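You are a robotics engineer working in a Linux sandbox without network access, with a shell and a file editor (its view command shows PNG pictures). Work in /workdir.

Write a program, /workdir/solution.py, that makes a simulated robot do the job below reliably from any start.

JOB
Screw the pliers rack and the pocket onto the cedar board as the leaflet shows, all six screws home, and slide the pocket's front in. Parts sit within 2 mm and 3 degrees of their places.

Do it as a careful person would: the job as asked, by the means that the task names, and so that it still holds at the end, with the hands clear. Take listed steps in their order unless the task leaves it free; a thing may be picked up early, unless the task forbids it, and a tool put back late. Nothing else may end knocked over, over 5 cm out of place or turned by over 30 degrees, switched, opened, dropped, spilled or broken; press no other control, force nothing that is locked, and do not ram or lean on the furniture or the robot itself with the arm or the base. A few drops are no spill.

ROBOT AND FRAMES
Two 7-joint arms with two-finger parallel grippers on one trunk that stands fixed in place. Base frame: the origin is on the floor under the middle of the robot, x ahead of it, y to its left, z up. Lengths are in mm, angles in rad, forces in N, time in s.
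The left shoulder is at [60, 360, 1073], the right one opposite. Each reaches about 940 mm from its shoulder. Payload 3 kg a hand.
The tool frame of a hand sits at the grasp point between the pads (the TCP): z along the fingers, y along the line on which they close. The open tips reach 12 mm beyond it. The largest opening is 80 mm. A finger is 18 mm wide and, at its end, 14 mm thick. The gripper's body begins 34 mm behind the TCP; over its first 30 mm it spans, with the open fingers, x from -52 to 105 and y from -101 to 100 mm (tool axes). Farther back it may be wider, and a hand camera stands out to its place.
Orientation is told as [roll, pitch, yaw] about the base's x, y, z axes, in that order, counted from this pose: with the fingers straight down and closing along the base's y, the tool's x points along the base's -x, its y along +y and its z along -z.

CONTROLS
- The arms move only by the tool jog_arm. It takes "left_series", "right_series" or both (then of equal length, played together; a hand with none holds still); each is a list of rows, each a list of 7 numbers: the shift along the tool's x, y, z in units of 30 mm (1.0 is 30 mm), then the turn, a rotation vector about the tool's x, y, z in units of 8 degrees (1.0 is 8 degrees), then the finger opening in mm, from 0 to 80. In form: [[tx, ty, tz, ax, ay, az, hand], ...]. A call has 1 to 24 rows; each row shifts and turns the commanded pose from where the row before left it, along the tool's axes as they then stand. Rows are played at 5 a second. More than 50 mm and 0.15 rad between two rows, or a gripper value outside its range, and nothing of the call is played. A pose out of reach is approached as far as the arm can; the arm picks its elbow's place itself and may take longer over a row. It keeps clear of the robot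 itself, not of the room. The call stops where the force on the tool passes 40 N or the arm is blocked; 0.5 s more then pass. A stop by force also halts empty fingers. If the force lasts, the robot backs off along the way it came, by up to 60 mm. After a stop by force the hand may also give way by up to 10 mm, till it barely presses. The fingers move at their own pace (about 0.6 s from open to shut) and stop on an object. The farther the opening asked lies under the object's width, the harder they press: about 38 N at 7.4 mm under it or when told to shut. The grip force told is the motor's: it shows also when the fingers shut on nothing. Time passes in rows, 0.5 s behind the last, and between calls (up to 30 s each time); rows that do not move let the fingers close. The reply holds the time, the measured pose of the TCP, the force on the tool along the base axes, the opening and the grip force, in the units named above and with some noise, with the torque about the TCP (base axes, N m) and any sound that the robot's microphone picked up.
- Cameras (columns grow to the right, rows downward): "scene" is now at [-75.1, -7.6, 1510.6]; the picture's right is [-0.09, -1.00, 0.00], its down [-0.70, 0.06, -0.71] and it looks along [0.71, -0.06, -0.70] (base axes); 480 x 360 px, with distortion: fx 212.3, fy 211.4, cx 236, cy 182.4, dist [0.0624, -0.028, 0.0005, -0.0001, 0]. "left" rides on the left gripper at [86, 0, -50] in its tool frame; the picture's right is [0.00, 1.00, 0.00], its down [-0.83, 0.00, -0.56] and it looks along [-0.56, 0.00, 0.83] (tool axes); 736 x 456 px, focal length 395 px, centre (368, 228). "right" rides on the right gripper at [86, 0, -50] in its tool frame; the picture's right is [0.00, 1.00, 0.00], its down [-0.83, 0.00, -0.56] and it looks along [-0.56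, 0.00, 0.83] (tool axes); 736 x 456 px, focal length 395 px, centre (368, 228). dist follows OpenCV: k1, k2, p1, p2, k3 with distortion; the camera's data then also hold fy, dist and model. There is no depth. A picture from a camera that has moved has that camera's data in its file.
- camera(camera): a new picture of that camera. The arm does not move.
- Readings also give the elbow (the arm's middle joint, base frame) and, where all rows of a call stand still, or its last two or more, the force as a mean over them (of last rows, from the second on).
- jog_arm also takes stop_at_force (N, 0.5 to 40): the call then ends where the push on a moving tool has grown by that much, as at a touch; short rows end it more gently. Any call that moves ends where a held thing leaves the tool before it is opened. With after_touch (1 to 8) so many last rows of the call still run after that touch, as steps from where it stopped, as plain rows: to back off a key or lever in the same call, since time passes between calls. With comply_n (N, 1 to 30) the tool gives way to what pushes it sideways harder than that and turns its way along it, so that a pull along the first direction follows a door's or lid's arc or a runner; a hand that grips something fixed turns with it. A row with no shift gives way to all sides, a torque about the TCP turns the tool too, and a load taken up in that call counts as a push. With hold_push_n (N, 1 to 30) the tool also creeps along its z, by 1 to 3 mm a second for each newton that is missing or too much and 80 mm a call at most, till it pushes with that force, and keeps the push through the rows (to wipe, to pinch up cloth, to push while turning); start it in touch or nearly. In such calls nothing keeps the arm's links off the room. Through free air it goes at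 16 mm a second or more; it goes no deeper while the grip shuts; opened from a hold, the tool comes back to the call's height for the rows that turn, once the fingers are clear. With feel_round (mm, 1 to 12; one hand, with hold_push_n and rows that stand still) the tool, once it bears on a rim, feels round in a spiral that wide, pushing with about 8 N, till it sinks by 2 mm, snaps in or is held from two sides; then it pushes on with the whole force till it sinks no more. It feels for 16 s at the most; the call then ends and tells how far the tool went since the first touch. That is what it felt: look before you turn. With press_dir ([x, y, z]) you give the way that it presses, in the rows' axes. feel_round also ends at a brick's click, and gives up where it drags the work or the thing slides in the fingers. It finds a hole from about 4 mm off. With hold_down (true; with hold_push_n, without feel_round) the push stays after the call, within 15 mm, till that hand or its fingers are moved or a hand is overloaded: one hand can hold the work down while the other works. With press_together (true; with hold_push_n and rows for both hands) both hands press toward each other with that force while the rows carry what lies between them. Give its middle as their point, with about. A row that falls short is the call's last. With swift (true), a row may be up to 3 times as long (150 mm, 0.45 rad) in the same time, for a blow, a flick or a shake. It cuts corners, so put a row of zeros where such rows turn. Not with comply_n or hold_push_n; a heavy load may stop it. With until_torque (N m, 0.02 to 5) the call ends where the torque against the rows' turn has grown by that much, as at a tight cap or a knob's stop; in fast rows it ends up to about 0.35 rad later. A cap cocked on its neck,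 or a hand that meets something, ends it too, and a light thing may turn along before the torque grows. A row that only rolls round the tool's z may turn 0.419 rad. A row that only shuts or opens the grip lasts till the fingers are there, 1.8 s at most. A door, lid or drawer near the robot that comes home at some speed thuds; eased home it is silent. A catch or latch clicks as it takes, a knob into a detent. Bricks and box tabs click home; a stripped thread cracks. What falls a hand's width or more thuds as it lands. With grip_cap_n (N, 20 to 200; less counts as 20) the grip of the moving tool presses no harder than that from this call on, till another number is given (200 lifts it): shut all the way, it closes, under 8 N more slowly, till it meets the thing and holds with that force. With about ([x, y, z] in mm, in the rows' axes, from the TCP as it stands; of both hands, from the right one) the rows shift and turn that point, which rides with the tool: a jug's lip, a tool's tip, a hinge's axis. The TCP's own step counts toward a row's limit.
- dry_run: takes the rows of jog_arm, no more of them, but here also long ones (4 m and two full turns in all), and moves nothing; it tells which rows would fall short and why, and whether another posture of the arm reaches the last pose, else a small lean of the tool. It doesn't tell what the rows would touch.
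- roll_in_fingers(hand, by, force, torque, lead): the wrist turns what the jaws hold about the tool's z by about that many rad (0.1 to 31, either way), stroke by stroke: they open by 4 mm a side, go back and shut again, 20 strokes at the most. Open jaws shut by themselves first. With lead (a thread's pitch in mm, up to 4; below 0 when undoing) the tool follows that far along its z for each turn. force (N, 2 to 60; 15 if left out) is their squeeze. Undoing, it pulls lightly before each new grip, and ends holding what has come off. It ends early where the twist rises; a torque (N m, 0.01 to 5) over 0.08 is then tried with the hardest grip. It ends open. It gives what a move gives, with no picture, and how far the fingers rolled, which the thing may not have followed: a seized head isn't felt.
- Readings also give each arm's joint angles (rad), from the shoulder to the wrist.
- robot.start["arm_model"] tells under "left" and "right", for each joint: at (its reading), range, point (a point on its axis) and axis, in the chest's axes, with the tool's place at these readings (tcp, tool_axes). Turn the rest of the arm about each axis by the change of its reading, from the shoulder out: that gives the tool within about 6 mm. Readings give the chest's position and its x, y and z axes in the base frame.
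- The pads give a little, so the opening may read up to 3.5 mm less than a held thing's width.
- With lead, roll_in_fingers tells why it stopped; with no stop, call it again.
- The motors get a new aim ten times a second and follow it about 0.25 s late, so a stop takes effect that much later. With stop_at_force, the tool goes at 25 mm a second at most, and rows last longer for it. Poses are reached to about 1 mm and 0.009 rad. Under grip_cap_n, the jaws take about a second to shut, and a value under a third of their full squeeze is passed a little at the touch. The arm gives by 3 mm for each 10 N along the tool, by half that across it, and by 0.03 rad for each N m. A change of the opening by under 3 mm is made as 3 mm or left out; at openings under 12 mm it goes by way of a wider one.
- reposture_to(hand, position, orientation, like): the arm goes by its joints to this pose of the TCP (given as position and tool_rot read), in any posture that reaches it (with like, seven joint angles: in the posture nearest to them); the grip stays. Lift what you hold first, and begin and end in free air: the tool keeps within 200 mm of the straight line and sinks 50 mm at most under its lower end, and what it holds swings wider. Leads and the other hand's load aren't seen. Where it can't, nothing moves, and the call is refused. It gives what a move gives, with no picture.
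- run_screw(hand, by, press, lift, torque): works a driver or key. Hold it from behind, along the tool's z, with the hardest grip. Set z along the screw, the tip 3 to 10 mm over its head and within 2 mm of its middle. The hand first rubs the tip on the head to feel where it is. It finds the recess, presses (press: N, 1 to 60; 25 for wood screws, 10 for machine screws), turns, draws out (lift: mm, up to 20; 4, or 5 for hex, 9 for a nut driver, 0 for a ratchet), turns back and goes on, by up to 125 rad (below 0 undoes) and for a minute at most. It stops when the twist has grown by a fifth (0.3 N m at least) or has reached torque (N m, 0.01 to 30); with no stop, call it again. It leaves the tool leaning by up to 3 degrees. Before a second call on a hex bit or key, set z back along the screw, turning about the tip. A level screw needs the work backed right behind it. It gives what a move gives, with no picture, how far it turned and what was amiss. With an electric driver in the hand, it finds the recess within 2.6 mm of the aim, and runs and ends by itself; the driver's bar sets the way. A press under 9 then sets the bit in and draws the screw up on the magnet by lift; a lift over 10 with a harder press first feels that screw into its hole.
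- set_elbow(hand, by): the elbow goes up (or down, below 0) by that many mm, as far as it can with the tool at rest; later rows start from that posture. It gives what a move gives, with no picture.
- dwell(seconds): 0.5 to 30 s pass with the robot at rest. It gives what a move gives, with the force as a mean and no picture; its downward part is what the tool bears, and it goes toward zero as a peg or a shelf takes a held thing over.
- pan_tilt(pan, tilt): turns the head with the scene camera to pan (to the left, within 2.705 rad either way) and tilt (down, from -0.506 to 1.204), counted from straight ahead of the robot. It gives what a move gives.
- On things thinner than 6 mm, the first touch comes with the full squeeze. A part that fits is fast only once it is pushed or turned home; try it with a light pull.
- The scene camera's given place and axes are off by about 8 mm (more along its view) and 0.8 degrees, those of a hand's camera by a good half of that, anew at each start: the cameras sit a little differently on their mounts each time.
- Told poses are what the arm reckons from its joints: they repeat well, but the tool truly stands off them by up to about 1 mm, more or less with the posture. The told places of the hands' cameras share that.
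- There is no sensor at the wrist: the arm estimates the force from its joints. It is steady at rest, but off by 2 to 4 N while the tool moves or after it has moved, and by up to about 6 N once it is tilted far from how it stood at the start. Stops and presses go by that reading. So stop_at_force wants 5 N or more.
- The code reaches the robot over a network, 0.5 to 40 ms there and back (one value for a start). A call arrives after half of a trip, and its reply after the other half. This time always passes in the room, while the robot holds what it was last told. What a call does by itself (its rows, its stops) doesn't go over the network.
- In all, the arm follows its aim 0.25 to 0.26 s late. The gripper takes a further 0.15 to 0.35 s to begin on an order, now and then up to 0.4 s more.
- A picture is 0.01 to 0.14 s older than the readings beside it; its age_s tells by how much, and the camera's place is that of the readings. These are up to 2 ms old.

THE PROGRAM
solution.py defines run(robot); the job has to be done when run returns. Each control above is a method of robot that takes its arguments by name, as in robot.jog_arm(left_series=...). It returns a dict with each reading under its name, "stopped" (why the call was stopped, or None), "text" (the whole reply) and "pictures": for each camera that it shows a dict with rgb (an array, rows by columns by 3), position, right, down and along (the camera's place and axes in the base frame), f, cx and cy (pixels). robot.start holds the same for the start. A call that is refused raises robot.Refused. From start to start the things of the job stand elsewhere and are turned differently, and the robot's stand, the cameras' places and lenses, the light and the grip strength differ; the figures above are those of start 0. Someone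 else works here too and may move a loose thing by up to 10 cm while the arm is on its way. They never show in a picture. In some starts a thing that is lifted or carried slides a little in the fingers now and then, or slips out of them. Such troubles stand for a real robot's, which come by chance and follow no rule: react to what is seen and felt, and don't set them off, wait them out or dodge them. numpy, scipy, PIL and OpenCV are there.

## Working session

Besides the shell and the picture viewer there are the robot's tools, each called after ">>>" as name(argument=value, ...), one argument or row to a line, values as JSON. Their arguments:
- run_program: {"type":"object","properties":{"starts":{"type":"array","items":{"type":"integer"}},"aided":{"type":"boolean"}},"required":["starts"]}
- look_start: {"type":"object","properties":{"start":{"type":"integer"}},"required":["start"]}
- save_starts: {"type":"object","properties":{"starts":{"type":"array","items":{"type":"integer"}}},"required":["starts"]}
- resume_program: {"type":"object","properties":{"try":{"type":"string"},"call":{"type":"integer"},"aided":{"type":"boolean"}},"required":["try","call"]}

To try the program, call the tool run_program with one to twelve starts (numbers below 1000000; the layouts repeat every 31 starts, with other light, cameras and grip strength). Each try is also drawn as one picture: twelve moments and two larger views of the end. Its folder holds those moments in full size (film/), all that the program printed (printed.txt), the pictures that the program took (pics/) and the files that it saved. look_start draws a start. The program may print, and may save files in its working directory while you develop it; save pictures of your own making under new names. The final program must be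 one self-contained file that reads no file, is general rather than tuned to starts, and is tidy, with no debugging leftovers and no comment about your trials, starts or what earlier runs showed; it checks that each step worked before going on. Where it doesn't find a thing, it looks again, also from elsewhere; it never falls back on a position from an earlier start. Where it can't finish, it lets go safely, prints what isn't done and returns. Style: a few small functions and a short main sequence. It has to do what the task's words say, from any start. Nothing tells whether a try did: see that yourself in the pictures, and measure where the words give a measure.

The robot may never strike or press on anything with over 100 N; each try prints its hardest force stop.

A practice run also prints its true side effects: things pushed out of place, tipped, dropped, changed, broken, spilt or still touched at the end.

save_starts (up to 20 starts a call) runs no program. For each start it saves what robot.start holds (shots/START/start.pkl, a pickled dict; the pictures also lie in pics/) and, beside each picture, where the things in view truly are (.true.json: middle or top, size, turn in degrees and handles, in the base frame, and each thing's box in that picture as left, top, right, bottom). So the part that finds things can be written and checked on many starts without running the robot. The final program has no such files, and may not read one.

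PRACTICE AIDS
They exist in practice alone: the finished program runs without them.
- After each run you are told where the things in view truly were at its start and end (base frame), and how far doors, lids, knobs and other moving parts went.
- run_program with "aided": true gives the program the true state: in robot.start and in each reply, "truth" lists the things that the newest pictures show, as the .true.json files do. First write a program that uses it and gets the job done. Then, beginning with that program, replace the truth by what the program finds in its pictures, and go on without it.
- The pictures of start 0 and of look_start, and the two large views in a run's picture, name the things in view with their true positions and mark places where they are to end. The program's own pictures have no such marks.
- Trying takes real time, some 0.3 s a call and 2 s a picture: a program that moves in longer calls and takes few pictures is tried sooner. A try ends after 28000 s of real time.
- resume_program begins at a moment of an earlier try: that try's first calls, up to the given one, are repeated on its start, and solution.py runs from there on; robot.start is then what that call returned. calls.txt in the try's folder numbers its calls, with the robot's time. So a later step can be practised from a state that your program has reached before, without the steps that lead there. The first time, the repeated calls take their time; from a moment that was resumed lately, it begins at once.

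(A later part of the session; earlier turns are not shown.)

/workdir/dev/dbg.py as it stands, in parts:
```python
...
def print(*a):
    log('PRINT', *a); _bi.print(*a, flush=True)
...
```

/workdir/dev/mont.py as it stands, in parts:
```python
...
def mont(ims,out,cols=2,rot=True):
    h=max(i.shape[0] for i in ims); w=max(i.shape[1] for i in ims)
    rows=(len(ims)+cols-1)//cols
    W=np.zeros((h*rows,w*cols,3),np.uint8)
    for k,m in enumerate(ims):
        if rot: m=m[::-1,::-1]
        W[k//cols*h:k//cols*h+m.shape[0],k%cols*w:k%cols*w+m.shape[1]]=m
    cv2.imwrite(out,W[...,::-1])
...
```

```bash
cd /workdir; cat dev/p5.py; cat dev/dbg.py dev/m2.py dev/go.sh dev/build.sh dev/t.sh dev/last.py
```

```text
# ---------------------------------------------------------------- the driver and the screws

SCREW, BIT_DEPTH = 32.0, 3.0


def with_tip(bench, point, yaw=None):
    """The right hand's pose that has the driver upright with its tip at that point."""
    arm = bench.right
    return frame(*point, arm.bearing(point) if yaw is None else yaw) @ inv(bench.held(arm).local)


def tip_height(bench):
    return bench.held(bench.right).pose[2, 3]


def carry_tip(bench, point, yaw=None):
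    bench.right.travel(with_tip(bench, point, yaw), TIP_CARRY + DRIVER_GRIP)


def lift_tip(bench, height=TIP_CARRY):
    bench.right.move(raised(bench.right.pose, height - tip_height(bench)), pace=12)


def driver_seen(view, driver):
    """The pose that the view suggests for the held driver, which can slide and pivot between the pads."""
    pose, match = fit(view, driver, 7, ('z', 'pitch'), ('y', 'z', 'pitch', 'roll'), driver.pose @ inv(driver.bias))
    require(match > 0.5 and view.arm.opening > 38, 'the driver is not seen in the fingers')
    return pose


def check_driver(bench, view):
    driver = bench.held(bench.right)
    pose = driver_seen(view, driver) @ driver.bias
    log('driver', desc(inv(driver.pose) @ pose), 'tip in tool', (inv(view.tool) @ pose)[:3, 3].round(2).tolist())
    driver.put(pose, bench.right)


def look_past_driver(bench, target, side, height=TIP_CARRY):
    """A view that has target beside the held driver, to its right (side 1) or left (-1)."""
    arm = bench.use(bench.right)
    pose = with_tip(bench, (*target[:2], height))
    camera = pose @ arm.mount
    ray = camera[:3, :3] @ (-0.42 * side, -0.33, 1)
    seen = camera[:3, 3] + ray * (target[2] - camera[2, 3]) / ray[2]
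    arm.travel(frame(*(target - seen)) @ pose, TIP_CARRY + DRIVER_GRIP)
    view = arm.look(bench.things)
    check_driver(bench, view)
    return view


def aim_tip(bench, point, yaw=None):
    """Brings the tip to a point just over its work."""
    pose, tip = with_tip(bench, point, yaw), bench.held(bench.right).local[:3, 3]
    bench.right.travel(raised(pose, 6), TIP_CARRY + DRIVER_GRIP)
    bench.right.settle(pose, [tip], 0.4)


def driver_home(holder):
    """The driver's pose in the left hole of the tool block."""
    return holder.pose @ frame(yaw=0 if holder.pose[1, 0] < 0 else np.pi) @ frame(-42, 0, 6, QUARTER)


def porch(holder):
    """A point for the tip in front of the driver's hole, from where the way in is free."""
    return apply(driver_home(holder), (-120, 0, TIP_CARRY - TABLE - 6))


def take_driver(bench):
    arm, holder = bench.use(bench.right), bench.holder
    arm.grip = 80.0
    arm.travel(arm.sight(holder.middle + 35 * UP, 390, yaw_of(driver_home(holder))), TABLE + 280)
    view = arm.look(bench.things)
    expect(view, holder, 12)
    driver = Thing(DRIVER, driver_home(holder))
    face = grid(driver.pose @ frame(-21, 0, 150, pitch=QUARTER), 12, 4)
    log('driver tint', view.tints(face).mean((0, 1)))
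    for tilt in np.arange(DRIVER_TILT, 0.66, 0.03):
        grip = hand_at((0, 0, DRIVER_GRIP), 0, tilt)
        if arm.slack(raised(driver.pose @ grip, 80)) > 2:
            break
    arm.travel(raised(driver.pose @ grip, 55), TABLE + 270)
    pose, match = fit(arm.look(bench.things), driver, 6)
    log('driver in holder', tilt, desc(inv(driver.pose) @ pose), match)
    require(match > 0.5, 'the driver is not seen in the tool block')
    arm.settle(raised(pose @ grip, 8), [(0, 0, 0)], 0.6)
    arm.move(pose @ grip, pace=3)
    arm.set_grip(0)
    require(abs(arm.opening - 42) < 3, 'the fingers have not closed on the driver')
    view = arm.look(bench.things)
    driver.put(pose, arm)
    driver.bias = np.eye(4)
    driver.bias = inv(driver_seen(view, driver)) @ pose
    log('bias', desc(driver.bias))
    driver.width = 42
    bench.things.append(driver)
    lift_tip(bench, TABLE + 84)
    arm.move(with_tip(bench, porch(holder), yaw_of(pose)))


def return_driver(bench):
    arm, holder, driver = bench.use(bench.right), bench.holder, bench.held(bench.right)
    view = look_past_driver(bench, apply(driver_home(holder), (0, 0, 64)), 1, TIP_CARRY + 20)
    expect(view, holder, 8)
    home = driver_home(holder)
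    carry_tip(bench, porch(holder), yaw_of(home))
    over = with_tip(bench, home[:3, 3] + 68 * UP, yaw_of(home))
    arm.move(raised(over, 10))
    arm.settle(over, [driver.local[:3, 3]], 0.4)
    arm.move(raised(over, -14), pace=2, stop_at_force=10)
    arm.move(raised(over, -65), pace=5, stop_at_force=15)
    arm.press(6)
    log('returned', tip_height(bench) - home[2, 3])
    require(tip_height(bench) < home[2, 3] + 5, 'the driver has not gone into its hole')
    arm.set_grip(80)
    bench.things.remove(driver)
    arm.move(raised(arm.pose, 60), pace=15)
    arm.travel(arm.rest, TABLE + 270)


def heads_in(view, stand):
    """The screw heads that the view shows in the stand."""
    heads = []
    for x, y in itertools.product((-30, 0, 30), (-15, 15)):
        head = Thing(HEAD, stand.pose @ frame(x, y, 37))
        pose, match = fit(view, head, 2.5, ('x', 'y'))
        log('  head', x, y, desc(inv(head.pose) @ pose)[:2], round(match, 2), view.tints(grid(pose, 2.5, 1)).mean((0, 1)).round(2))
        if match > 0.5 and tint_match(view, head, pose) > 0.2:
            heads.append(pose[:3, 3])
    return heads


def take_screw(bench):
    """Draws a screw from the stand on the driver's magnetic bit."""
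    arm, stand = bench.right, bench.stand
    view = look_past_driver(bench, stand.middle, 1)
    expect(view, stand, 10)
    heads = heads_in(view, stand)
    require(heads, 'no screw is left in the stand')
    head = min(heads, key=lambda point: point[0] - point[1])
    aim_tip(bench, head + 3 * UP)
    for _ in range(3):
        arm.press(12)
        log('   picking', tip_height(bench) - head[2])
    lift_tip(bench)
    view = look_past_driver(bench, stand.middle, 1)
    expect(view, stand, 10)
    require(len(heads_in(view, stand)) < len(heads), 'the screw has not come with the bit')
    bench.screw_on_bit = True


def drive_to(bench, level, force):
    """Presses the driver, which makes it run, till its tip is down at that level or sinks no more."""
    for _ in range(12):
        before = tip_height(bench)
        require(not bench.right.press(force, 4), 'the driver has been stopped')
        log('   driving', force, np.round(bench.held(bench.right).pose[:3, 3] - bench.mouth, 1), round(bench.right.torque[2], 2))
        if tip_height(bench) < level or before - tip_height(bench) < 0.25:
            break
    return tip_height(bench) < level


def start_screw(bench, home, thread):
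    """Lowers the screw through the part and turns it in lightly till it has bitten. Gives the height of its first rest."""
    arm = bench.right
    for _ in range(4):
        arm.probe(raised(arm.pose, home - 2 - tip_height(bench)), pace=1.5, stop_at_force=7)
        rest = tip_height(bench)
        log('   rests', np.round(bench.held(arm).pose[:3, 3] - bench.mouth, 1))
        if rest < home + thread + 5 and drive_to(bench, home + thread - 2.5, 12):
            return rest
        arm.press(10, feel_round=3)
        log('   felt', np.round(bench.held(arm).pose[:3, 3] - bench.mouth, 1))
    raise Setback('the screw has not found its pilot hole')


def check_place(bench, view, part, place):
    """Makes sure that a part which has no screw yet still lies on its place."""
    part.put(part.pose)
    expect(view, part, 5)
    log('place', desc(inv(bench.board.pose @ place) @ part.pose))
    require(apart(part.pose, bench.board.pose @ place)[0] < 2.2, f'the {part.shape.name} has left its place')
    part.put(part.pose, bench.board)


def drive_screw(bench, place, hole):
    """Screws down the part at that place on the board through its hole at that x."""
    arm, board, part = bench.use(bench.right), bench.board, bench.part_at(place)
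    if not bench.held(arm):
        take_driver(bench)
    if not bench.screw_on_bit:
        take_screw(bench)
    top = (place @ frame(hole, 0, part.shape.size[2]))[:3, 3]
    view = look_past_driver(bench, apply(board.pose, top), -1)
    expect(view, board)
    if not part.screwed:
        check_place(bench, view, part, place)
    mouth = bench.mouth = apply(board.pose, top)
    home = mouth[2] - BIT_DEPTH
    aim_tip(bench, mouth + (SCREW - BIT_DEPTH + 2) * UP)
    idle = arm.torque[2]
    rest = start_screw(bench, home, SCREW - 2.8 - part.shape.size[2])
    drive_to(bench, home + 1.5, 16)
    drive_to(bench, home - 5, 22)
    proud, twist = tip_height(bench) - home, arm.torque[2] - idle
    lift_tip(bench)
    log('screwed', np.round([rest - home, proud, twist], 2))
    require(proud < 2, 'the screw is not home')
    bench.screw_on_bit = False
    require(rest > home + 2 or twist > 0.25, 'the screw has been lost on the way')
    part.screwed.append(hole)
    view = look_past_driver(bench, mouth, -1)
    expect(view, board)
    confirm(view, part, 2)
    log('local', desc(part.local))


# ---------------------------------------------------------------- the pocket's front

ON_BLOCKS, IN_GROOVES, HOME = frame(106, -10, 36, QUARTER), frame(106, 47, 26, QUARTER), frame(106, 5, 26, QUARTER)


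def in_grooves(bench, gap=0.0):
    """The front's pose in line with the grooves, as the blocks have come to stand, that far from home."""
    turn = np.mean([wrap(2 * yaw_of(block.local) - np.pi) / 2 for block in bench.all(BLOCK)])
    return bench.board.pose @ frame(106, 0, 26, QUARTER + turn) @ frame(5 + gap)


def advance(bench, held_as, gap):
    """Moves the front on toward that gap. Gives the gap reached, since the board may have slid away instead."""
    arm = bench.right
    arm.move(in_grooves(bench, gap) @ inv(held_as), pace=3, stop_at_force=12)
    expect(arm.look(bench.things), bench.board, 12)
    log('advance', gap, desc(inv(in_grooves(bench)) @ arm.pose @ held_as))
    return (inv(in_grooves(bench)) @ arm.pose @ held_as)[0, 3]


def enter_front(bench):
    """The right hand takes the front off the blocks and sets its edge into their grooves from behind."""
    arm, front = bench.use(bench.right), bench.part_at(ON_BLOCKS)
    pick(bench, arm, front, *grips(FRONT, 0)[0])
    arm.move(raised(in_grooves(bench, 64) @ inv(front.local), 25))
    for _ in range(6):
        view = arm.look(bench.things)
        check_hold(bench, arm, view)
        expect(view, bench.board)
        edge = apply(front.local, corners(FRONT.solids[0])[::2])
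        arm.settle(in_grooves(bench, 60) @ inv(front.local), edge, 0.35)
        if advance(bench, front.local, 51) < 53.5 and advance(bench, front.local, 42) < 47:
            let_go(bench, arm)
            front.put(bench.board.pose @ IN_GROOVES, bench.board)
            return
        arm.move(in_grooves(bench, 64) @ inv(front.local), pace=4)
    raise Setback('the front does not go into the grooves')


def push_front(bench):
    """Pushes the front home with one pad, which leaves it free to find its way in the grooves."""
    arm, front = bench.use(bench.right), bench.part_at(IN_GROOVES)
    front.put(front.pose)
    pushed_as, arm.grip = inv(frame(-35) @ grips(FRONT, 0)[0][0]), 80.0
    arm.travel(raised(in_grooves(bench, 54) @ inv(pushed_as), 30), CARRY)
    arm.move(in_grooves(bench, 54) @ inv(pushed_as), pace=5, stop_at_force=10)
    front.put(arm.pose @ pushed_as, arm)
    try:
        gap = 46
        for _ in range(7):
            goal = max(gap - 16, -2.5)
            gap = advance(bench, pushed_as, goal)
            if goal < -2 and gap < 1.5:
                break
        arm.move(in_grooves(bench, gap + 4) @ inv(pushed_as), pace=3)
        arm.move(raised(arm.pose, 50), pace=15)
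        front.put(in_grooves(bench))
        view = arm.look(bench.things)
        expect(view, bench.board)
        pose, match = fit(view, front, 4, fine=ANYHOW, start=in_grooves(bench))
        log('front in', desc(inv(in_grooves(bench)) @ pose), match)
    finally:
        front.put(bench.board.pose @ IN_GROOVES, bench.board)
    require(match > 0.5 and apart(pose, in_grooves(bench))[0] < 1.8, 'the front is not home')
    front.put(bench.board.pose @ HOME, bench.board)


# ---------------------------------------------------------------- the job

LEAFLET = [('left spacer', SPACER, frame(-145, 0, 16, QUARTER), [20]),
           ('right spacer', SPACER, frame(-5, 0, 16, QUARTER), [20]),
           ('bar', BAR, frame(-75, -20, 36), [-70, 70]),
           ('left block', BLOCK, frame(66, 0, 16, QUARTER), [0]),
           ('right block', BLOCK, frame(146, 0, 16, -QUARTER), [0])]


def open_steps(bench):
    """What is left of the leaflet, in its order: what is to be done, the function and its arguments."""
    steps = []
    for name, shape, place, holes in LEAFLET:
        part = bench.part_at(place)
        if not part:
            steps.append((f'place the {name}', mount, (shape, place)))
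        steps += [(f'drive a screw of the {name}', drive_screw, (place, hole))
                  for hole in holes if not (part and hole in part.screwed)]
    if bench.all(DRIVER):
        steps.append(('put the driver back', return_driver, ()))
    for name, step, arguments, done_at in [('fetch the front', mount, (FRONT, ON_BLOCKS), (ON_BLOCKS, IN_GROOVES, HOME)),
                                           ('set the front into the grooves', enter_front, (), (IN_GROOVES, HOME)),
                                           ('push the front home', push_front, (), (HOME,))]:
        if not bench.part_at(*done_at):
            steps.append((name, step, arguments))
    return steps


def lift_hands(bench):
    """Brings both hands up off the work, and notes what has slipped out of them."""
    for arm in bench.arms:
        thing = bench.held(arm)
        if thing and arm.opening < thing.width - 4:
            thing.lose()
        if thing is None and arm.grip < 80:
            arm.set_grip(min(80.0, arm.opening + 10))
        low = TABLE + 84 + DRIVER_GRIP if thing and thing.shape is DRIVER else TABLE + 130
        arm.probe(raised(arm.pose, max(0 if thing else 50, low - arm.height)), pace=15)


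def get_ready(bench):
    """Takes stock of the table, lays down any held part and brings the board within reach."""
    lift_hands(bench)
    survey(bench)
    for arm in bench.arms[::-1]:
        if not arm.calibrated:
            calibrate(bench, arm)
        if bench.held(arm) and bench.held(arm).shape is not DRIVER:
            put_down(bench, arm)
    if board_slack(bench, bench.board.pose) < (-5 if bench.part_at(LEAFLET[0][2]) else 3):
        if bench.all(DRIVER):
            return_driver(bench)
        bring_board(bench)


def clear_hands(bench):
    """Lets go of what is still held, and takes both hands away."""
    lift_hands(bench)
    for arm in bench.arms:
        if bench.held(arm):
            return_driver(bench) if bench.held(arm).shape is DRIVER else put_down(bench, arm)
    for arm in bench.arms:
        bench.use(arm)


def attempt(bench, name, step, arguments=()):
    log('=== STEP', name)
    try:
        step(bench, *arguments)
    except (Setback, bench.robot.Refused) as setback:
        print(f'Trying to {name}: {setback}.')
        return False
    return True


import pickle as _pickle, time as _time, builtins as _bi
def log(*a):
    with open('trace.txt', 'a') as f: _bi.print(*a, file=f)
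def print(*a):
    log('PRINT', *a); _bi.print(*a, flush=True)
def desc(T):
    return np.round(T[:3,3],1).tolist()+np.degrees(Rotation.from_matrix(T[:3,:3]).as_euler('xyz'))[::-1].round(2).tolist()
def robot_keys(r): return [k for k in r if k.startswith(('left_','right_','chest','head','time'))]
class Spy:
    def __init__(s, robot, n=0):
        s._r, s.n, s.start, s.Refused = robot, n, robot.start, robot.Refused
    def __getattr__(s, name):
        f = getattr(s._r, name)
        def g(**kw):
            r = f(**kw); s.n += 1
            sides = [k[:-7] for k in kw if k.endswith('_series')] or [kw[k] for k in ('hand',) if k in kw]
            o = {k: (len(v) if k.endswith('_series') else np.round(v,2).tolist() if isinstance(v,list) else v) for k, v in kw.items()}
            line = f'  #{s.n} {name} {o} t={r.get("time")}'
            for d in sides:
                line += f' | {r[d+"_position"]} {r[d+"_tool_rot"]} F{r[d+"_wrist_force"]} T{r[d+"_torque"]} o{r[d+"_opening"]} g{r[d+"_finger_force"]}'
            extra = [l for l in r['text'].split('\n') if l.split(':')[0] not in robot_keys(r) and name != 'camera']
            log(line.replace('_series',''), *extra)
            return r
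        return g
def save_state(bench):
    robot = bench.robot; n = robot.n
    def th(t): return (t.shape.name, None if t.local is NOWHERE else t.local, None if t.carrier is None else (t.carrier.side if isinstance(t.carrier, Arm) else bench.things.index(t.carrier)), {k:v for k,v in vars(t).items() if k not in ('shape','local','carrier')})
    _pickle.dump(dict(n=n, things=[th(t) for t in bench.things], table=vars(bench.table), arms=[{k: v for k, v in vars(a).items() if k != 'robot'} for a in bench.arms],
        extra={k:v for k,v in vars(bench).items() if k not in ('robot','things','table','arms','left','right','board','holder','stand','outlooks')}), open(f'state_{n}.pkl', 'wb'))
    log(f'STATE {n}')
def load_state(robot, path):
    d = _pickle.load(open(path, 'rb')); bench = Bench.__new__(Bench)
    bench.robot = Spy(robot, d['n']) if robot else None; bench.arms = []
    for a in d['arms']:
        arm = Arm.__new__(Arm); vars(arm).update(a); arm.robot = bench.robot; bench.arms.append(arm)
    bench.left, bench.right = bench.arms; bench.outlooks = itertools.cycle(OUTLOOKS)
    bench.table = Table(); vars(bench.table).update(d['table']); vars(bench).update(d['extra'])
    shapes = {s.name: s for s in globals().values() if isinstance(s, Shape)}
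    bench.things = [Thing(shapes[n], NOWHERE if l is None else l) for n, l, c, e in d['things']]
    bench.board, bench.holder, bench.stand = bench.things[:3]
    for t, (n, l, c, e) in zip(bench.things, d['things']):
        t.carrier = None if c is None else getattr(bench, c) if isinstance(c, str) else bench.things[c]; vars(t).update(e)
    return bench
def _tints(self, points):
    logs = np.log((self.sample(self.project(points)) + 6) / self.arm.table_colour)
    return np.dstack([-np.diff(logs), logs[..., 0]])
View.tints = _tints


def run(robot):
    import traceback
    bench = load_state(robot, f'/workdir/runs/{RESUME[0]}/state_{RESUME[1]}.pkl') if RESUME else Bench(Spy(robot))
    ready, setbacks = bool(RESUME) and bench.ready, 0
    try:
        while setbacks < BUDGET and open_steps(bench):
            bench.ready = ready; save_state(bench)
            ready = attempt(bench, *open_steps(bench)[0]) if ready else attempt(bench, 'get ready', get_ready)
            setbacks += not ready
        attempt(bench, 'clear the hands', clear_hands)
        for name, _, _ in open_steps(bench)[:1]:
            print('Not done:', name)
    except Exception as e:
        print('CRASH', traceback.format_exc()[-600:])
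#!/bin/bash
# go.sh BUDGET [RUN CALL]
cd /workdir; dev/build.sh dev/m2.py
if [ -n "$2" ]; then R=$(basename runs/$2_*); echo "RESUME=('$R',$3)" >> solution.py; ls runs/$R/state_$3.pkl; else echo "RESUME=None" >> solution.py; fi
echo "BUDGET=$1" >> solution.py
python3 -m pyflakes solution.py 2>/dev/null
#!/bin/bash
# build.sh MAIN : development build with logging
cd /workdir; cat dev/p1.py dev/p2.py dev/p3.py dev/p4.py dev/p5.py dev/dbg.py $1 > solution.py 2>/dev/null; python3 -m py_compile solution.py
#!/bin/bash
# t.sh RUNDIR-suffix FROM TO [all]: trace between calls
python3 - "$@" <<'P'
import sys,re,glob
d=glob.glob('/workdir/runs/'+sys.argv[1].replace('_','_start'))[0]; a,b=int(sys.argv[2]),int(sys.argv[3]); n=0
for l in open(d+'/trace.txt'):
    m=re.match(r'  #(\d+) ',l)
    if m: n=int(m[1])
    l=re.sub(r'(left|right) joints allow a turn[^]]*\]','',l.rstrip()).replace('np.float64','').replace('jog_arm ','')
    if a<=n<=b and ' camera ' not in l and (len(sys.argv)>4 or not m): print(l[:int(sys.argv[4]) if len(sys.argv)>4 else 150])
P
import sys,glob,cv2,numpy as np
sys.path.insert(0,'/workdir/dev')
from mont import mont
run=glob.glob(f'/workdir/runs/{sys.argv[1]}_*')[0]
fs=sorted(f for f in glob.glob(run+'/pics/*.png') if '/000_' not in f)
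sel=[fs[int(i)] for i in sys.argv[2:]] if len(sys.argv)>2 else fs
print(len(fs),[f.split('/')[-1] for f in sel])
mont([cv2.imread(f)[...,::-1] for f in sel],'/workdir/pics/m.png',cols=2 if len(sel)>1 else 1)
```

```bash
cd /workdir; dev/t.sh 025_0 311 380 230 | cut -c1-260 | head -120
```

```text
driver [-3.0, -0.1, -0.2, 0.0, 0.87, -0.11] tip in tool [70.0, -0.11, 183.54]
confirm board [650.5, 11.1, 741.3, -78.1] [0.85 0.   0.95 0.81]
confirm pliers bar [615.5, 80.5, 777.3, -78.17] [0.16 0.   0.98 0.89]
local [-75.1, -19.9, 36.0, -0.07, 0.0, 0.0]
STATE 311
=== STEP drive a screw of the bar
  #312 {'right': 9} t=444.4 | [637.0, -203.4, 1039.7] [0.004, -0.363, 0.021] F[-2.2, 0.2, -1.6] T[-0.12, -0.29, 0.2] o42.1 g37.6 
driver [0.0, 0.0, -0.0, -0.0, -0.01, 0.01] tip in tool [69.97, -0.08, 183.55]
confirm screw stand [764.2, -350.7, 740.0, -78.28] [0.34 0.   0.99 0.77]
  head -30 -15 [-0.1, -2.6] 0.31 [0.4  0.19 0.66]
  head -30 15 [-2.1, 4.4] 0.25 [0.42 0.23 0.56]
  head 0 -15 [-1.7, -1.5] 0.25 [0.39 0.18 0.65]
  head 0 15 [-1.0, -0.9] 0.88 [ 0.26 -0.08  0.17]
  head 30 -15 [-0.6, -1.0] 0.94 [ 0.28 -0.08  0.09]
  head 30 15 [-1.0, -1.2] 0.94 [ 0.28 -0.1   0.12]
  #314 {'right': 10} t=447.1 | [777.4, -346.8, 982.5] [0.003, -0.363, 0.023] F[-2.0, -1.0, -2.1] T[0.15, -0.29, 0.24] o42.1 g38.1 
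  #315 {'right': 3} t=448.2 | [777.6, -348.1, 976.7] [0.003, -0.363, 0.023] F[-2.9, -0.9, -2.5] T[0.08, -0.27, 0.34] o42.1 g38.4 
  #316 {'right': 3} t=449.4 | [777.4, -348.1, 976.5] [0.002, -0.372, 0.031] F[-2.4, -0.8, -4.0] T[0.15, -0.22, 0.19] o42.1 g38.3 
  #317 {'right': 3} t=450.5 | [777.5, -347.1, 976.1] [0.009, -0.365, 0.028] F[-2.4, -0.2, -3.5] T[0.06, -0.29, 0.08] o42.1 g37.2 
  #318 {'right': 3} t=451.6 | [777.0, -347.4, 976.4] [0.009, -0.365, 0.028] F[-2.4, -1.1, -2.9] T[0.19, -0.34, 0.23] o42.1 g38.1 
  #319 {'right': 3} t=452.8 | [777.5, -347.6, 976.3] [0.0, -0.365, 0.032] F[-1.3, -2.0, -3.5] T[0.2, -0.33, 0.23] o42.1 g37.7 
  #320 {'right': 3} t=453.9 | [778.0, -347.5, 976.2] [0.0, -0.365, 0.032] F[-1.6, -2.0, -3.2] T[0.11, -0.32, 0.35] o42.1 g38.2 
  #321 {'right': 3} t=455.1 | [777.2, -347.6, 976.5] [0.009, -0.365, 0.028] F[-1.1, -1.6, -3.0] T[0.23, -0.17, 0.03] o42.1 g38.2 
  #322 {'right': 3} t=456.2 | [777.6, -347.4, 976.8] [0.009, -0.365, 0.029] F[-2.5, -1.2, -3.4] T[0.16, -0.46, 0.29] o42.1 g38.5 
  #323 {'right': 3} t=457.3 | [777.0, -348.3, 976.8] [0.002, -0.37, 0.031] F[-2.9, -0.1, -3.3] T[0.11, -0.26, 0.1] o42.1 g37.7 
  #324 {'right': 3} t=458.5 | [777.5, -348.0, 976.5] [0.002, -0.37, 0.031] F[-1.3, -0.2, -2.4] T[0.0, -0.12, 0.35] o42.1 g37.8 
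  #325 {'right': 3, 'hold_push_n': 12, 'press_dir': [0.36, -0.0, 0.93]} t=459.6 | [778.3, -348.4, 973.0] [-0.002, -0.379, 0.026] F[-1.5, -1.2, 8.5] T[-0.23, -0.3, 0.13] o41.7 g37.8 
   picking -0.41597520130085286
  #326 {'right': 3, 'hold_push_n': 12, 'press_dir': [0.37, 0.0, 0.93]} t=460.7 | [777.8, -347.8, 964.2] [0.004, -0.368, 0.024] F[-2.9, -0.9, 5.8] T[-0.1, -0.2, 0.24] o42.1 g37.5 
   picking -9.235478590979596
  #327 {'right': 3, 'hold_push_n': 12, 'press_dir': [0.36, -0.0, 0.93]} t=461.9 | [778.3, -348.5, 964.0] [-0.004, -0.372, 0.026] F[-2.5, -1.7, 8.7] T[-0.29, -0.21, 0.27] o42.1 g37.7 
   picking -9.430319371134146
  #328 {'right': 8} t=464.0 | [777.8, -347.5, 1032.8] [0.005, -0.367, 0.024] F[-1.7, -1.7, -3.8] T[0.25, -0.19, 0.15] o42.1 g37.5 
  #329 {'right': 9} t=466.4 | [637.4, -203.9, 1039.1] [0.005, -0.367, 0.024] F[-1.1, 0.2, -3.1] T[0.16, -0.21, 0.2] o42.1 g38.2 
driver [-0.8, -0.4, 0.1, 0.0, 0.24, -0.1] tip in tool [70.7, -0.47, 183.12]
confirm screw stand [760.7, -346.5, 740.0, -76.53] [5.49 0.03 0.99 0.78]
  head -30 -15 [-1.3, -0.7] 0.19 [0.4  0.18 0.71]
  head -30 15 [-1.8, -1.3] 0.19 [0.4  0.21 0.64]
  head 0 -15 [-0.6, -2.8] 0.38 [0.39 0.19 0.68]
  head 0 15 [-1.1, -1.2] 0.94 [ 0.26 -0.09  0.22]
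  head 30 -15 [-1.0, -1.2] 0.94 [ 0.25 -0.09  0.12]
  head 30 15 [-1.0, -1.0] 1.0 [ 0.25 -0.14  0.16]
PRINT Trying to drive a screw of the bar: the screw has not come with the bit.
STATE 330
=== STEP get ready
  #331 {'left': 3} t=468.0 | [559.1, 449.5, 1079.3] [-0.005, 0.0, 0.002] F[-1.4, 1.8, 0.3] T[-0.23, -0.11, -0.1] o43.3 g0.0 
  #332 {'left': 5} t=469.5 | [558.5, 449.6, 1129.3] [-0.005, 0.0, 0.002] F[-2.4, 0.2, 1.4] T[-0.1, -0.19, -0.06] o43.3 g0.1 
  #333 {'right': 2} t=470.5 | [637.5, -203.9, 1039.1] [0.004, -0.367, 0.024] F[-1.1, 0.6, -3.3] T[0.08, -0.23, 0.22] o42.1 g38.3 
  #334 {'left': 9, 'right': 9} t=472.8 | [560.2, 139.8, 1080.5] [0.0, 0.0, 0.003] F[-2.3, 0.6, 2.3] T[-0.19, -0.16, -0.11] o43.3 g0.1 | [560.0, -139.9, 1079.9] [0.002, 0.0, 0.002] F[0.0, -1.0, -4.0] T[0.25, -0.24, 0.13] o42.1 g37.
confirm board [651.1, 11.8, 739.8, -77.86] [1.8  0.   0.89 0.85]
confirm tool block [899.4, -434.3, 740.0, -94.91] [1.41 0.   0.96 0.77]
confirm screw stand [761.1, -347.0, 740.0, -76.54] [0.71 0.   0.99 0.7 ]
confirm pocket front [831.8, 323.3, 740.0, -21.93] [1.109e+01 1.000e-02 8.900e-01 8.300e-01]
confirm grooved block [777.3, 202.7, 740.0, -165.48] [1.173e+01 1.000e-02 6.500e-01 7.500e-01]
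confirm grooved block [914.0, 144.9, 740.0, -14.28] [8.43 0.01 0.79 0.95]
STATE 336
=== STEP drive a screw of the bar
  #337 {'left': 11} t=475.9 | [561.1, 450.3, 1080.1] [-0.004, 0.0, -0.009] F[-3.6, 0.3, 0.3] T[-0.11, -0.25, -0.21] o43.3 g0.0 
  #338 {'right': 6} t=477.6 | [631.4, -201.2, 1039.1] [0.002, -0.367, 0.026] F[-1.3, -1.7, -4.2] T[0.06, -0.22, 0.14] o42.1 g38.0 
driver [0.2, -0.0, -0.1, -0.0, -0.06, 0.0] tip in tool [70.54, -0.48, 183.24]
confirm screw stand [760.6, -346.5, 740.0, -76.53] [0.72 0.   0.99 0.76]
  head -30 -15 [-0.6, -2.0] 0.31 [0.39 0.18 0.65]
  head -30 15 [-3.0, -0.7] 0.31 [0.41 0.21 0.59]
  head 0 -15 [-1.8, -1.5] 0.25 [0.4  0.17 0.64]
  head 0 15 [-1.5, -1.1] 0.94 [ 0.26 -0.09  0.16]
  head 30 -15 [-0.8, -1.1] 1.0 [ 0.26 -0.09  0.12]
  head 30 15 [-1.0, -0.7] 0.88 [ 0.27 -0.08  0.07]
  #340 {'right': 10} t=480.2 | [773.1, -342.3, 982.5] [0.011, -0.37, 0.025] F[-3.0, -1.4, -3.6] T[-0.06, -0.35, 0.23] o42.1 g37.7 
  #341 {'right': 3} t=481.4 | [773.3, -342.8, 976.7] [0.0, -0.37, 0.037] F[0.0, -1.8, -3.9] T[0.15, -0.13, 0.22] o42.1 g38.1 
  #342 {'right': 3} t=482.5 | [773.7, -342.3, 976.3] [0.01, -0.37, 0.033] F[-1.4, -0.5, -3.9] T[0.21, -0.25, 0.24] o42.1 g37.5 
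  #343 {'right': 3} t=483.6 | [773.5, -342.2, 975.8] [0.01, -0.37, 0.033] F[-1.2, 0.5, -2.5] T[0.07, -0.23, 0.25] o42.1 g37.5 
  #344 {'right': 3} t=484.8 | [773.1, -342.3, 976.0] [0.0, -0.37, 0.045] F[-0.1, -0.1, -2.5] T[0.11, -0.11, 0.24] o42.1 g38.0 
  #345 {'right': 3} t=485.9 | [773.6, -343.1, 976.3] [0.007, -0.368, 0.037] F[-1.3, 0.1, -2.0] T[0.02, -0.28, 0.15] o42.1 g37.5 
  #346 {'right': 3, 'hold_push_n': 12, 'press_dir': [0.36, -0.01, 0.93]} t=487.0 | [773.9, -342.8, 973.1] [0.005, -0.381, 0.036] F[0.0, -0.4, 7.3] T[-0.12, -0.5, 0.18] o41.7 g37.4 
   picking -0.23555962672980968
  #347 {'right': 3, 'hold_push_n': 12, 'press_dir': [0.37, -0.0, 0.93]} t=488.2 | [773.5, -343.0, 966.9] [0.0, -0.372, 0.04] F[-1.5, -1.4, 3.0] T[-0.09, -0.42, -0.05] o41.7 g38.1 
   picking -6.45141863591391
  #348 {'right': 3, 'hold_push_n': 12, 'press_dir': [0.36, 0.0, 0.93]} t=489.3 | [773.7, -343.1, 963.9] [0.0, -0.373, 0.039] F[-0.7, -1.0, 6.7] T[-0.2, -0.25, 0.01] o41.7 g37.9 
   picking -9.45043094350899
  #349 {'right': 8} t=491.4 | [773.9, -343.0, 1033.0] [0.007, -0.368, 0.037] F[-1.5, 0.1, -2.5] T[-0.07, -0.2, 0.12] o42.1 g38.0 
  #350 {'right': 9} t=493.8 | [631.0, -200.7, 1039.5] [0.005, -0.367, 0.026] F[-2.0, 0.2, -4.7] T[0.01, -0.24, 0.23] o42.1 g37.6 
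driver [0.5, -0.3, 0.1, -0.0, -0.13, -0.08] tip in tool [70.07, -0.77, 183.27]
confirm screw stand [756.2, -344.6, 740.0, -75.05] [4.88 0.03 0.99 0.76]
  head -30 -15 [-1.7, -0.5] 0.25 [0.39 0.18 0.65]
  head -30 15 [-2.8, -0.3] 0.38 [0.4  0.22 0.59]
  head 0 -15 [-1.5, -1.7] 0.31 [0.39 0.17 0.64]
  head 0 15 [-1.7, -1.3] 0.94 [ 0.26 -0.11  0.16]
  head 30 -15 [-0.8, -0.9] 0.94 [ 0.27 -0.1   0.13]
  head 30 15 [-1.0, -1.3] 1.0 [ 0.26 -0.11  0.1 ]
PRINT Trying to drive a screw of the bar: the screw has not come with the bit.
STATE 351
=== STEP get ready
  #352 {'left': 3} t=495.2 | [561.1, 450.5, 1079.9] [-0.004, 0.0, -0.009] F[-2.1, 2.2, -0.4] T[-0.36, -0.13, 0.03] o53.0 g0.0 
  #353 {'left': 5} t=496.8 | [561.2, 450.4, 1129.7] [-0.004, 0.0, -0.009] F[-2.3, 2.1, 1.4] T[-0.2, -0.14, -0.21] o53.0 g0.1 
  #354 {'right': 2} t=497.7 | [631.2, -200.8, 1039.4] [0.005, -0.367, 0.026] F[-1.9, 0.1, -5.1] T[0.01, -0.24, 0.28] o42.1 g38.2 
  #355 {'left': 8, 'right': 8} t=499.8 | [420.1, 259.3, 1139.8] [0.002, -0.002, 0.005] F[-3.4, 1.2, -0.3] T[-0.09, -0.23, -0.13] o53.0 g0.0 | [419.6, -261.2, 1140.0] [0.003, -0.007, 0.002] F[-1.6, -0.7, -4.0] T[0.14, -0.25, 0.1] o
confirm board [651.0, 11.9, 740.1, -77.83] [0.39 0.   0.91 0.87]
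confirm tool block [900.0, -434.7, 740.0, -94.9] [0.77 0.   0.91 0.  ]
confirm screw stand [762.9, -347.1, 740.0, -82.72] [7.19 0.13 0.57 0.  ]
confirm screw stand [754.6, -342.3, 740.0, -76.85] [2.71 0.03 1.   0.  ]
confirm pocket front [832.2, 324.1, 740.0, -22.12] [0.94 0.   0.91 0.86]
confirm grooved block [764.0, 198.9, 740.0, -166.39] [13.78  0.02  0.76  0.97]
confirm grooved block [914.3, 144.8, 740.0, -14.38] [0.38 0.   0.98 0.96]
STATE 357
=== STEP drive a screw of the bar
  #358 {'left': 10} t=502.7 | [560.6, 450.1, 1079.5] [-0.002, 0.002, 0.002] F[-0.6, 1.6, 0.7] T[-0.4, -0.04, 0.0] o53.0 g0.0 
  #359 {'right': 9} t=505.0 | [624.8, -197.3, 1037.5] [0.009, -0.359, 0.033] F[-2.5, -0.8, -3.3] T[0.06, -0.47, 0.1] o42.1 g37.9 
driver [-0.0, 0.2, 0.0, 0.0, 0.0, 0.06] tip in tool [70.07, -0.61, 183.26]
confirm screw stand [756.3, -344.4, 740.0, -75.02] [2.6  0.03 0.99 0.76]
  head -30 -15 [-1.4, -1.0] 0.25 [0.39 0.19 0.65]
  head -30 15 [-3.8, -0.3] 0.19 [0.41 0.21 0.58]
  head 0 -15 [-1.6, -2.1] 0.25 [0.4  0.17 0.63]
  head 0 15 [-1.6, -1.1] 0.94 [ 0.24 -0.1   0.21]
  head 30 -15 [-0.9, -1.0] 0.94 [ 0.27 -0.09  0.06]
  head 30 15 [-1.0, -1.4] 0.81 [ 0.28 -0.07  0.05]
  #361 {'right': 10} t=507.7 | [768.8, -339.6, 982.9] [0.002, -0.366, 0.035] F[-3.2, 0.2, -2.9] T[-0.19, -0.4, -0.09] o42.1 g37.7 
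  #362 {'right': 3} t=508.8 | [769.2, -340.1, 977.1] [0.008, -0.368, 0.039] F[-2.7, -0.6, -3.1] T[0.15, -0.47, 0.2] o42.1 g38.3 
  #363 {'right': 3} t=509.9 | [768.6, -340.2, 976.4] [0.008, -0.368, 0.04] F[-1.0, 0.6, -3.0] T[-0.05, -0.17, 0.1] o42.1 g37.9 
  #364 {'right': 3, 'hold_push_n': 12, 'press_dir': [0.36, -0.01, 0.93]} t=511.1 | [769.8, -340.4, 972.8] [0.003, -0.38, 0.04] F[1.5, -0.5, 3.6] T[-0.13, -0.05, 0.21] o41.7 g38.0 
   picking -0.38271821501859904
```

```bash
cd /workdir; cat dev/picks.py; cat dev/mont.py; cat dev/tv.py | head -40; cat dev/t_drv.py | head -40
```

```text
import re,sys,glob,numpy as np
from scipy.spatial.transform import Rotation as R
pat=re.compile(r"#(\d+) jog_arm \{'right': (\d+)(.*?)\} t=\S+ \| (\[.*?\]) (\[.*?\]) F(\[.*?\]) T(\[.*?\])")
for d in sorted(sum([glob.glob(f'/workdir/runs/{a}*') for a in sys.argv[1:]],[])):
    L=open(d+'/trace.txt').read().split('\n'); calls=[]; print(d)
    for i,l in enumerate(L):
        m=pat.search(l)
        if m: calls.append((int(m[1]),m[3],*[np.array(eval(m[k])) for k in (4,5,6,7)],L[i+1]))
    for i,c in enumerate(calls):
        if 'picking' in c[-1] and 'picking' not in calls[i-1][-1]:
            b=calls[i-1]; Rb=R.from_euler('xyz',b[3]).as_matrix(); tl=Rb.T@[0,0,-196]; yaw=b[3][2]; Y=R.from_euler('z',-yaw).as_matrix(); o=[]
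            for k in calls[i:i+4]:
                tip=k[2]+R.from_euler('xyz',k[3]).as_matrix()@tl
                o.append(f'tcp{(Y@(k[2]-b[2]))[:2].round(1)} tip{(Y@(tip-b[2]))[:2].round(1)} {k[-1][11:15] if "picking" in k[-1] else ""}')
            print(c[0],' | '.join(o))
import pickle,sys,numpy as np,cv2
def mont(ims,out,cols=2,rot=True):
    h=max(i.shape[0] for i in ims); w=max(i.shape[1] for i in ims)
    rows=(len(ims)+cols-1)//cols
    W=np.zeros((h*rows,w*cols,3),np.uint8)
    for k,m in enumerate(ims):
        if rot: m=m[::-1,::-1]
        W[k//cols*h:k//cols*h+m.shape[0],k%cols*w:k%cols*w+m.shape[1]]=m
    cv2.imwrite(out,W[...,::-1])
if __name__=='__main__':
    S={s[0]:s[1] for s in pickle.load(open(sys.argv[1],'rb'))}
    mont([S[t]['rgb'] for t in sys.argv[3:]],sys.argv[2])
import sys; sys.path.insert(0,'/workdir/dev')
import json,time,pickle,glob
for _p in ['p1','p2','p3','p4','p5','dbg']: exec(compile(open(f'/workdir/dev/{_p}.py').read(),f'/workdir/dev/{_p}.py','exec'))
from mont import mont
def loadpic(f):
    p={k:(np.array(v) if isinstance(v,list) else v) for k,v in json.load(open(f[:-4]+'.json')).items()}
    p['rgb']=cv2.imread(f)[...,::-1].copy(); return p
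class FA: pass
def mk(p,x=[0]*6,opening=80,things=(),tc=None):
    x=np.array(x,float); a=FA(); a.mount=nominal_mount()@frame(*x[:3],*x[3:6]/200); a.pose=told_tool(p); a.opening=opening
    a.table_colour=table_colour(p) if tc is None else tc
    return View(p,a,things)
def draw(v,items,s=1,crop=None):
    im=cv2.resize(v.image.clip(0,255).astype(np.uint8),None,fx=s,fy=s,interpolation=cv2.INTER_CUBIC)
    for t in items:
        P=t.points; P=P[v.shows(P,t,t.pose)]
        for u in v.project(P): cv2.circle(im,tuple(((u+.5)*s*16-8).astype(int)),8,(0,255,255),-1,cv2.LINE_AA,4)
    if crop: im=im[crop[1]*s:crop[3]*s,crop[0]*s:crop[2]*s]
    return im
print=_bi.print
from tv import *
def log(*a): pass
def rv(b,side,f,opening=80):
    a=getattr(b,side); p=loadpic(f); a.pose=a.camera_shift@told_tool(p); a.opening=opening; return View(p,a,b.things)
if __name__=='__main__':
  b=load_state(None,'/workdir/runs/017_start26/state_3.pkl')
  V=[rv(b,'right',f'/workdir/runs/017_start26/pics/{n}_right.png',o) for n,o in [('098',80),('100',80),('107',42),('110',42)]]
  H=b.one(HOLDER); confirm(V[0],H,10); print(desc(H.pose)); D=H.pose@IN_HOLDER
  grasp=frame(*eval(sys.argv[1]))@DOWN
  Ds=[D,D,V[2].tool@inv(grasp)@D,V[3].tool@inv(grasp)@D]
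  print('tip in tool',(inv(grasp)@D)[:3,3])
  ims=[]
  for v,d in zip(V,Ds):
    eye=apply(inv(d),v.camera[:3,3]); print('eye',eye.round(1))
    # profile along the plane x=-21 and y=0
    for y in (0,10):
        z=np.arange(-150,260,.1); P=apply(d,np.c_[-21+0*z,y+0*z,z]); c=v.sample(v.project(P)[None])[0]; g=norm(np.gradient(c,axis=0),axis=1)/norm(np.gradient(v.project(P),axis=0),axis=1)
        g=cv2.GaussianBlur(g[None],(0,0),4)[0]
        pk=[i for i in range(1,len(z)-1) if g[i]>g[i-1] and g[i]>=g[i+1] and g[i]>12 and 0<v.project(P[i])[1]<455]
        print('  y',y,[(round(z[i],1),int(g[i])) for i in pk])
    for z0 in (130,160,190):
        y=np.arange(-30,30,.05); P=apply(d,np.c_[-16.5+0*y,y,z0+0*y]); c=v.sample(v.project(P)[None])[0]; g=cv2.GaussianBlur(norm(np.gradient(c,axis=0),axis=1)[None],(0,0),4)[0]
        print('  z',z0,y[:400][g[:400].argmax()].round(2),y[-400:][g[-400:].argmax()].round(2))
    u=v.project(apply(d,[-21,0,80])).astype(int); im=draw(v,[Thing(DRIVER,d)],4); x0=u[0]*4-300; ims.append(im[max(0,min(u[1]*4-450,1824-800)):][:800,x0:x0+600])
  mont(ims[:3],'/workdir/pics/m.png',cols=3)
```

```bash
cd /workdir; ls runs/025_start0/pics | head -100 | tr '\n' ' '; python3 - <<'P'
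import sys; sys.path.insert(0,'dev')
from mont import mont
import cv2
fs=['runs/025_start0/pics/313_right.png','runs/025_start22/pics/119_right.png','runs/025_start22/pics/121_right.png','runs/025_start22/pics/126_right.png']
import os,glob
print([os.path.exists(f) for f in fs])
P
ls runs/025_start22/pics | tr '\n' ' '
```

```text
000_left.json 000_left.png 000_right.json 000_right.png 000_scene.json 000_scene.png 004_left.json 004_left.png 005_right.json 005_right.png 008_left.json 008_left.png 009_right.json 009_right.png 013_right.json 013_right.png 015_right.json 015_right.png 018_right.json 018_right.png 020_right.json 020_right.png 023_right.json 023_right.png 027_left.json 027_left.png 029_left.json 029_left.png 032_left.json 032_left.png 034_left.json 034_left.png 037_left.json 037_left.png 039_left.json 039_left.png 045_left.json 045_left.png 049_left.json 049_left.png 058_left.json 058_left.png 065_left.json 065_left.png 069_left.json 069_left.png 078_left.json 078_left.png 084_left.json 084_left.png 087_left.json 087_left.png 096_left.json 096_left.png 108_left.json 108_left.png 110_left.json 110_left.png 112_left.json 112_left.png 115_left.json 115_left.png 120_left.json 120_left.png 124_left.json 124_left.png 133_left.json 133_left.png 137_right.json 137_right.png 139_right.json 139_right.png 143_right.json 143_right.png 148_right.json 148_right.png 160_right.json 160_right.png 163_right.json 163_right.png 190_right.json 190_right.png 193_left.json 193_left.png 199_left.json 199_left.png 202_left.json 202_left.png 210_left.json 210_left.png 213_right.json 213_right.png 222_right.json 222_right.png 224_right.json 224_right.png 247_right.json 247_right.png 250_left.json 250_left.png [False, True, True, True]
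000_left.json 000_left.png 000_right.json 000_right.png 000_scene.json 000_scene.png 004_left.json 004_left.png 005_right.json 005_right.png 009_right.json 009_right.png 012_right.json 012_right.png 014_right.json 014_right.png 017_right.json 017_right.png 019_right.json 019_right.png 023_left.json 023_left.png 026_left.json 026_left.png 028_left.json 028_left.png 031_left.json 031_left.png 033_left.json 033_left.png 036_left.json 036_left.png 043_left.json 043_left.png 047_left.json 047_left.png 055_left.json 055_left.png 061_left.json 061_left.png 065_left.json 065_left.png 074_left.json 074_left.png 086_left.json 086_left.png 088_left.json 088_left.png 090_left.json 090_left.png 093_left.json 093_left.png 099_left.json 099_left.png 102_left.json 102_left.png 115_left.json 115_left.png 119_right.json 119_right.png 121_right.json 121_right.png 126_right.json 126_right.png 133_left.json 133_left.png 134_right.json 134_right.png 137_right.json 137_right.png 139_right.json 139_right.png 145_right.json 145_right.png 152_left.json 152_left.png 153_right.json 153_right.png 157_right.json 157_right.png 159_right.json 159_right.png 164_right.json 164_right.png 169_right.json 169_right.png 181_right.json 181_right.png 187_left.json 187_left.png 188_right.json 188_right.png 191_right.json 191_right.png 202_right.json 202_right.png 209_right.json 209_right.png 
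```

```bash
cd /workdir; python3 - <<'P'
import sys; sys.path.insert(0,'dev')
from mont import mont
import cv2
fs=['runs/025_start0/pics/143_right.png','runs/025_start0/pics/148_right.png','runs/025_start22/pics/121_right.png','runs/025_start22/pics/126_right.png']
mont([cv2.imread(f)[...,::-1] for f in fs],'pics/m.png')
P
dev/t.sh 025_22 110 170 | cut -c1-200
```

```text
confirm board [662.0, 8.7, 740.6, -90.03] [0.68 0.   0.94 0.89]
confirm tool block [937.8, -251.9, 740.0, -101.95] [0.44 0.   0.96 0.83]
confirm screw stand [708.9, -382.7, 740.0, -55.39] [4.19 0.   0.98 0.8 ]
confirm pliers bar [659.5, 339.3, 740.0, -0.16] [0.87 0.   0.94 0.95]
confirm pocket front [853.2, 397.0, 740.0, -155.81] [1.87 0.01 0.84 0.96]
confirm spacer [700.7, 419.1, 740.0, 0.29] [0.63 0.   0.99 0.94]
confirm grooved block [728.6, 266.1, 740.0, 158.59] [0.9  0.   0.96 0.97]
confirm grooved block [871.3, 212.7, 740.0, -6.03] [3.91 0.02 0.93 0.97]
STATE 110
=== STEP drive a screw of the left spacer
confirm tool block [938.2, -251.9, 740.0, -102.01] [0.43 0.   0.89 0.73]
driver tint [0.96966153 1.0014225  0.6174456 ]
driver in holder 0.6299999999999997 [-1.7, -0.9, 0.0, -0.18, 0.0, 0.0] 0.527027027027027
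PRINT Trying to drive a screw of the left spacer: the driver is not seen in the fingers.
STATE 120
=== STEP get ready
confirm board [662.0, 8.7, 740.7, -90.11] [0.11 0.   0.92 0.87]
confirm tool block [937.4, -251.6, 740.0, -101.74] [0.9  0.   0.99 0.83]
confirm screw stand [708.6, -382.2, 740.0, -55.36] [0.66 0.   0.81 0.75]
confirm pliers bar [659.9, 339.5, 740.0, -0.11] [0.45 0.   0.96 0.97]
confirm pocket front [853.2, 397.4, 740.0, -155.27] [0.39 0.01 0.82 0.97]
confirm spacer [700.8, 419.2, 740.0, 0.36] [0.18 0.   0.95 0.97]
confirm grooved block [728.8, 266.2, 740.0, 158.1] [0.19 0.01 0.9  0.94]
confirm grooved block [871.5, 213.4, 740.0, -5.29] [0.74 0.01 0.79 0.94]
STATE 127
=== STEP drive a screw of the left spacer
confirm tool block [938.6, -251.7, 740.0, -101.96] [1.21 0.   0.88 0.73]
driver tint [0.9686642  1.0081116  0.62328684]
driver in holder 0.6299999999999997 [-2.3, -1.4, 0.0, -5.68, 0.0, 0.0] 0.6486486486486487
bias [-2.9, -2.3, 0.9, -0.01, 0.84, -0.93]
driver [1.0, -0.6, -0.2, -0.01, -0.29, -0.22] tip in tool [113.96, -0.65, 158.74]
confirm screw stand [708.9, -382.3, 740.0, -55.4] [0.37 0.   0.99 0.77]
  head -30 -15 [-0.4, 0.6] 0.94 [0.3  0.01 0.3 ]
  head -30 15 [-0.4, 0.6] 0.94 [0.31 0.01 0.31]
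  head 0 -15 [-0.4, 0.7] 1.0 [0.32 0.04 0.31]
  head 0 15 [-0.9, 0.4] 0.94 [0.33 0.03 0.25]
  head 30 -15 [-0.2, 0.7] 0.94 [0.27 0.01 0.3 ]
  head 30 15 [-1.8, -1.1] 0.62 [0.32 0.05 0.3 ]
   picking -0.3023568783552264
   picking -8.813352944487406
   picking -9.10456336574498
driver [3.9, -1.7, 0.1, -0.03, -1.14, -0.63] tip in tool [110.74, -2.34, 160.91]
confirm screw stand [707.3, -381.7, 740.0, -55.32] [1.69 0.   1.   0.77]
  head -30 -15 [-2.0, -0.7] 1.0 [ 0.28 -0.02  0.29]
  head -30 15 [-1.6, -1.6] 0.94 [ 0.3  -0.01  0.31]
  head 0 -15 [-1.5, -0.5] 1.0 [0.3  0.01 0.27]
  head 0 15 [-0.7, -0.2] 1.0 [0.33 0.03 0.27]
  head 30 -15 [-1.2, -1.4] 0.88 [ 0.26 -0.01  0.19]
  head 30 15 [-1.0, 0.2] 0.88 [ 0.25 -0.02  0.24]
PRINT Trying to drive a screw of the left spacer: the screw has not come with the bit.
STATE 152
=== STEP get ready
confirm board [661.9, 8.2, 740.9, -90.0] [0.61 0.   0.9  0.88]
confirm tool block [938.6, -251.7, 740.0, -101.96] [0. 0. 0. 0.]
confirm tool block [939.7, -252.5, 740.0, -101.55] [1.4  0.01 1.   0.79]
confirm screw stand [707.9, -382.1, 740.0, -55.03] [0.67 0.   0.81 0.44]
confirm pliers bar [659.7, 339.1, 740.0, -0.05] [0.48 0.   0.83 0.96]
confirm pocket front [853.1, 396.8, 740.0, -156.45] [0.61 0.02 0.83 0.97]
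confirm spacer [700.7, 418.5, 740.0, 0.45] [0.7  0.   0.93 0.92]
confirm grooved block [728.7, 265.6, 740.0, 158.37] [0.63 0.   0.92 0.95]
confirm grooved block [871.4, 212.2, 740.0, -6.05] [1.15 0.01 0.97 0.95]
STATE 158
=== STEP drive a screw of the left spacer
driver [0.3, -0.1, -0.1, -0.0, -0.08, -0.03] tip in tool [110.56, -2.41, 161.11]
confirm screw stand [707.1, -381.3, 740.0, -55.36] [1.15 0.01 0.99 0.77]
  head -30 -15 [-1.8, -0.7] 1.0 [ 0.27 -0.04  0.36]
  head -30 15 [-1.6, -1.3] 1.0 [ 0.29 -0.02  0.32]
  head 0 -15 [-1.3, -0.4] 1.0 [ 0.28 -0.03  0.35]
  head 0 15 [-0.6, -0.1] 0.94 [0.32 0.03 0.29]
  head 30 -15 [-0.9, -1.2] 0.75 [ 0.25 -0.03  0.25]
  head 30 15 [-0.6, 0.4] 0.88 [ 0.25 -0.03  0.26]
   picking -0.5058950435986844
   picking -0.5908918339450793
   picking -9.009077594598011
```

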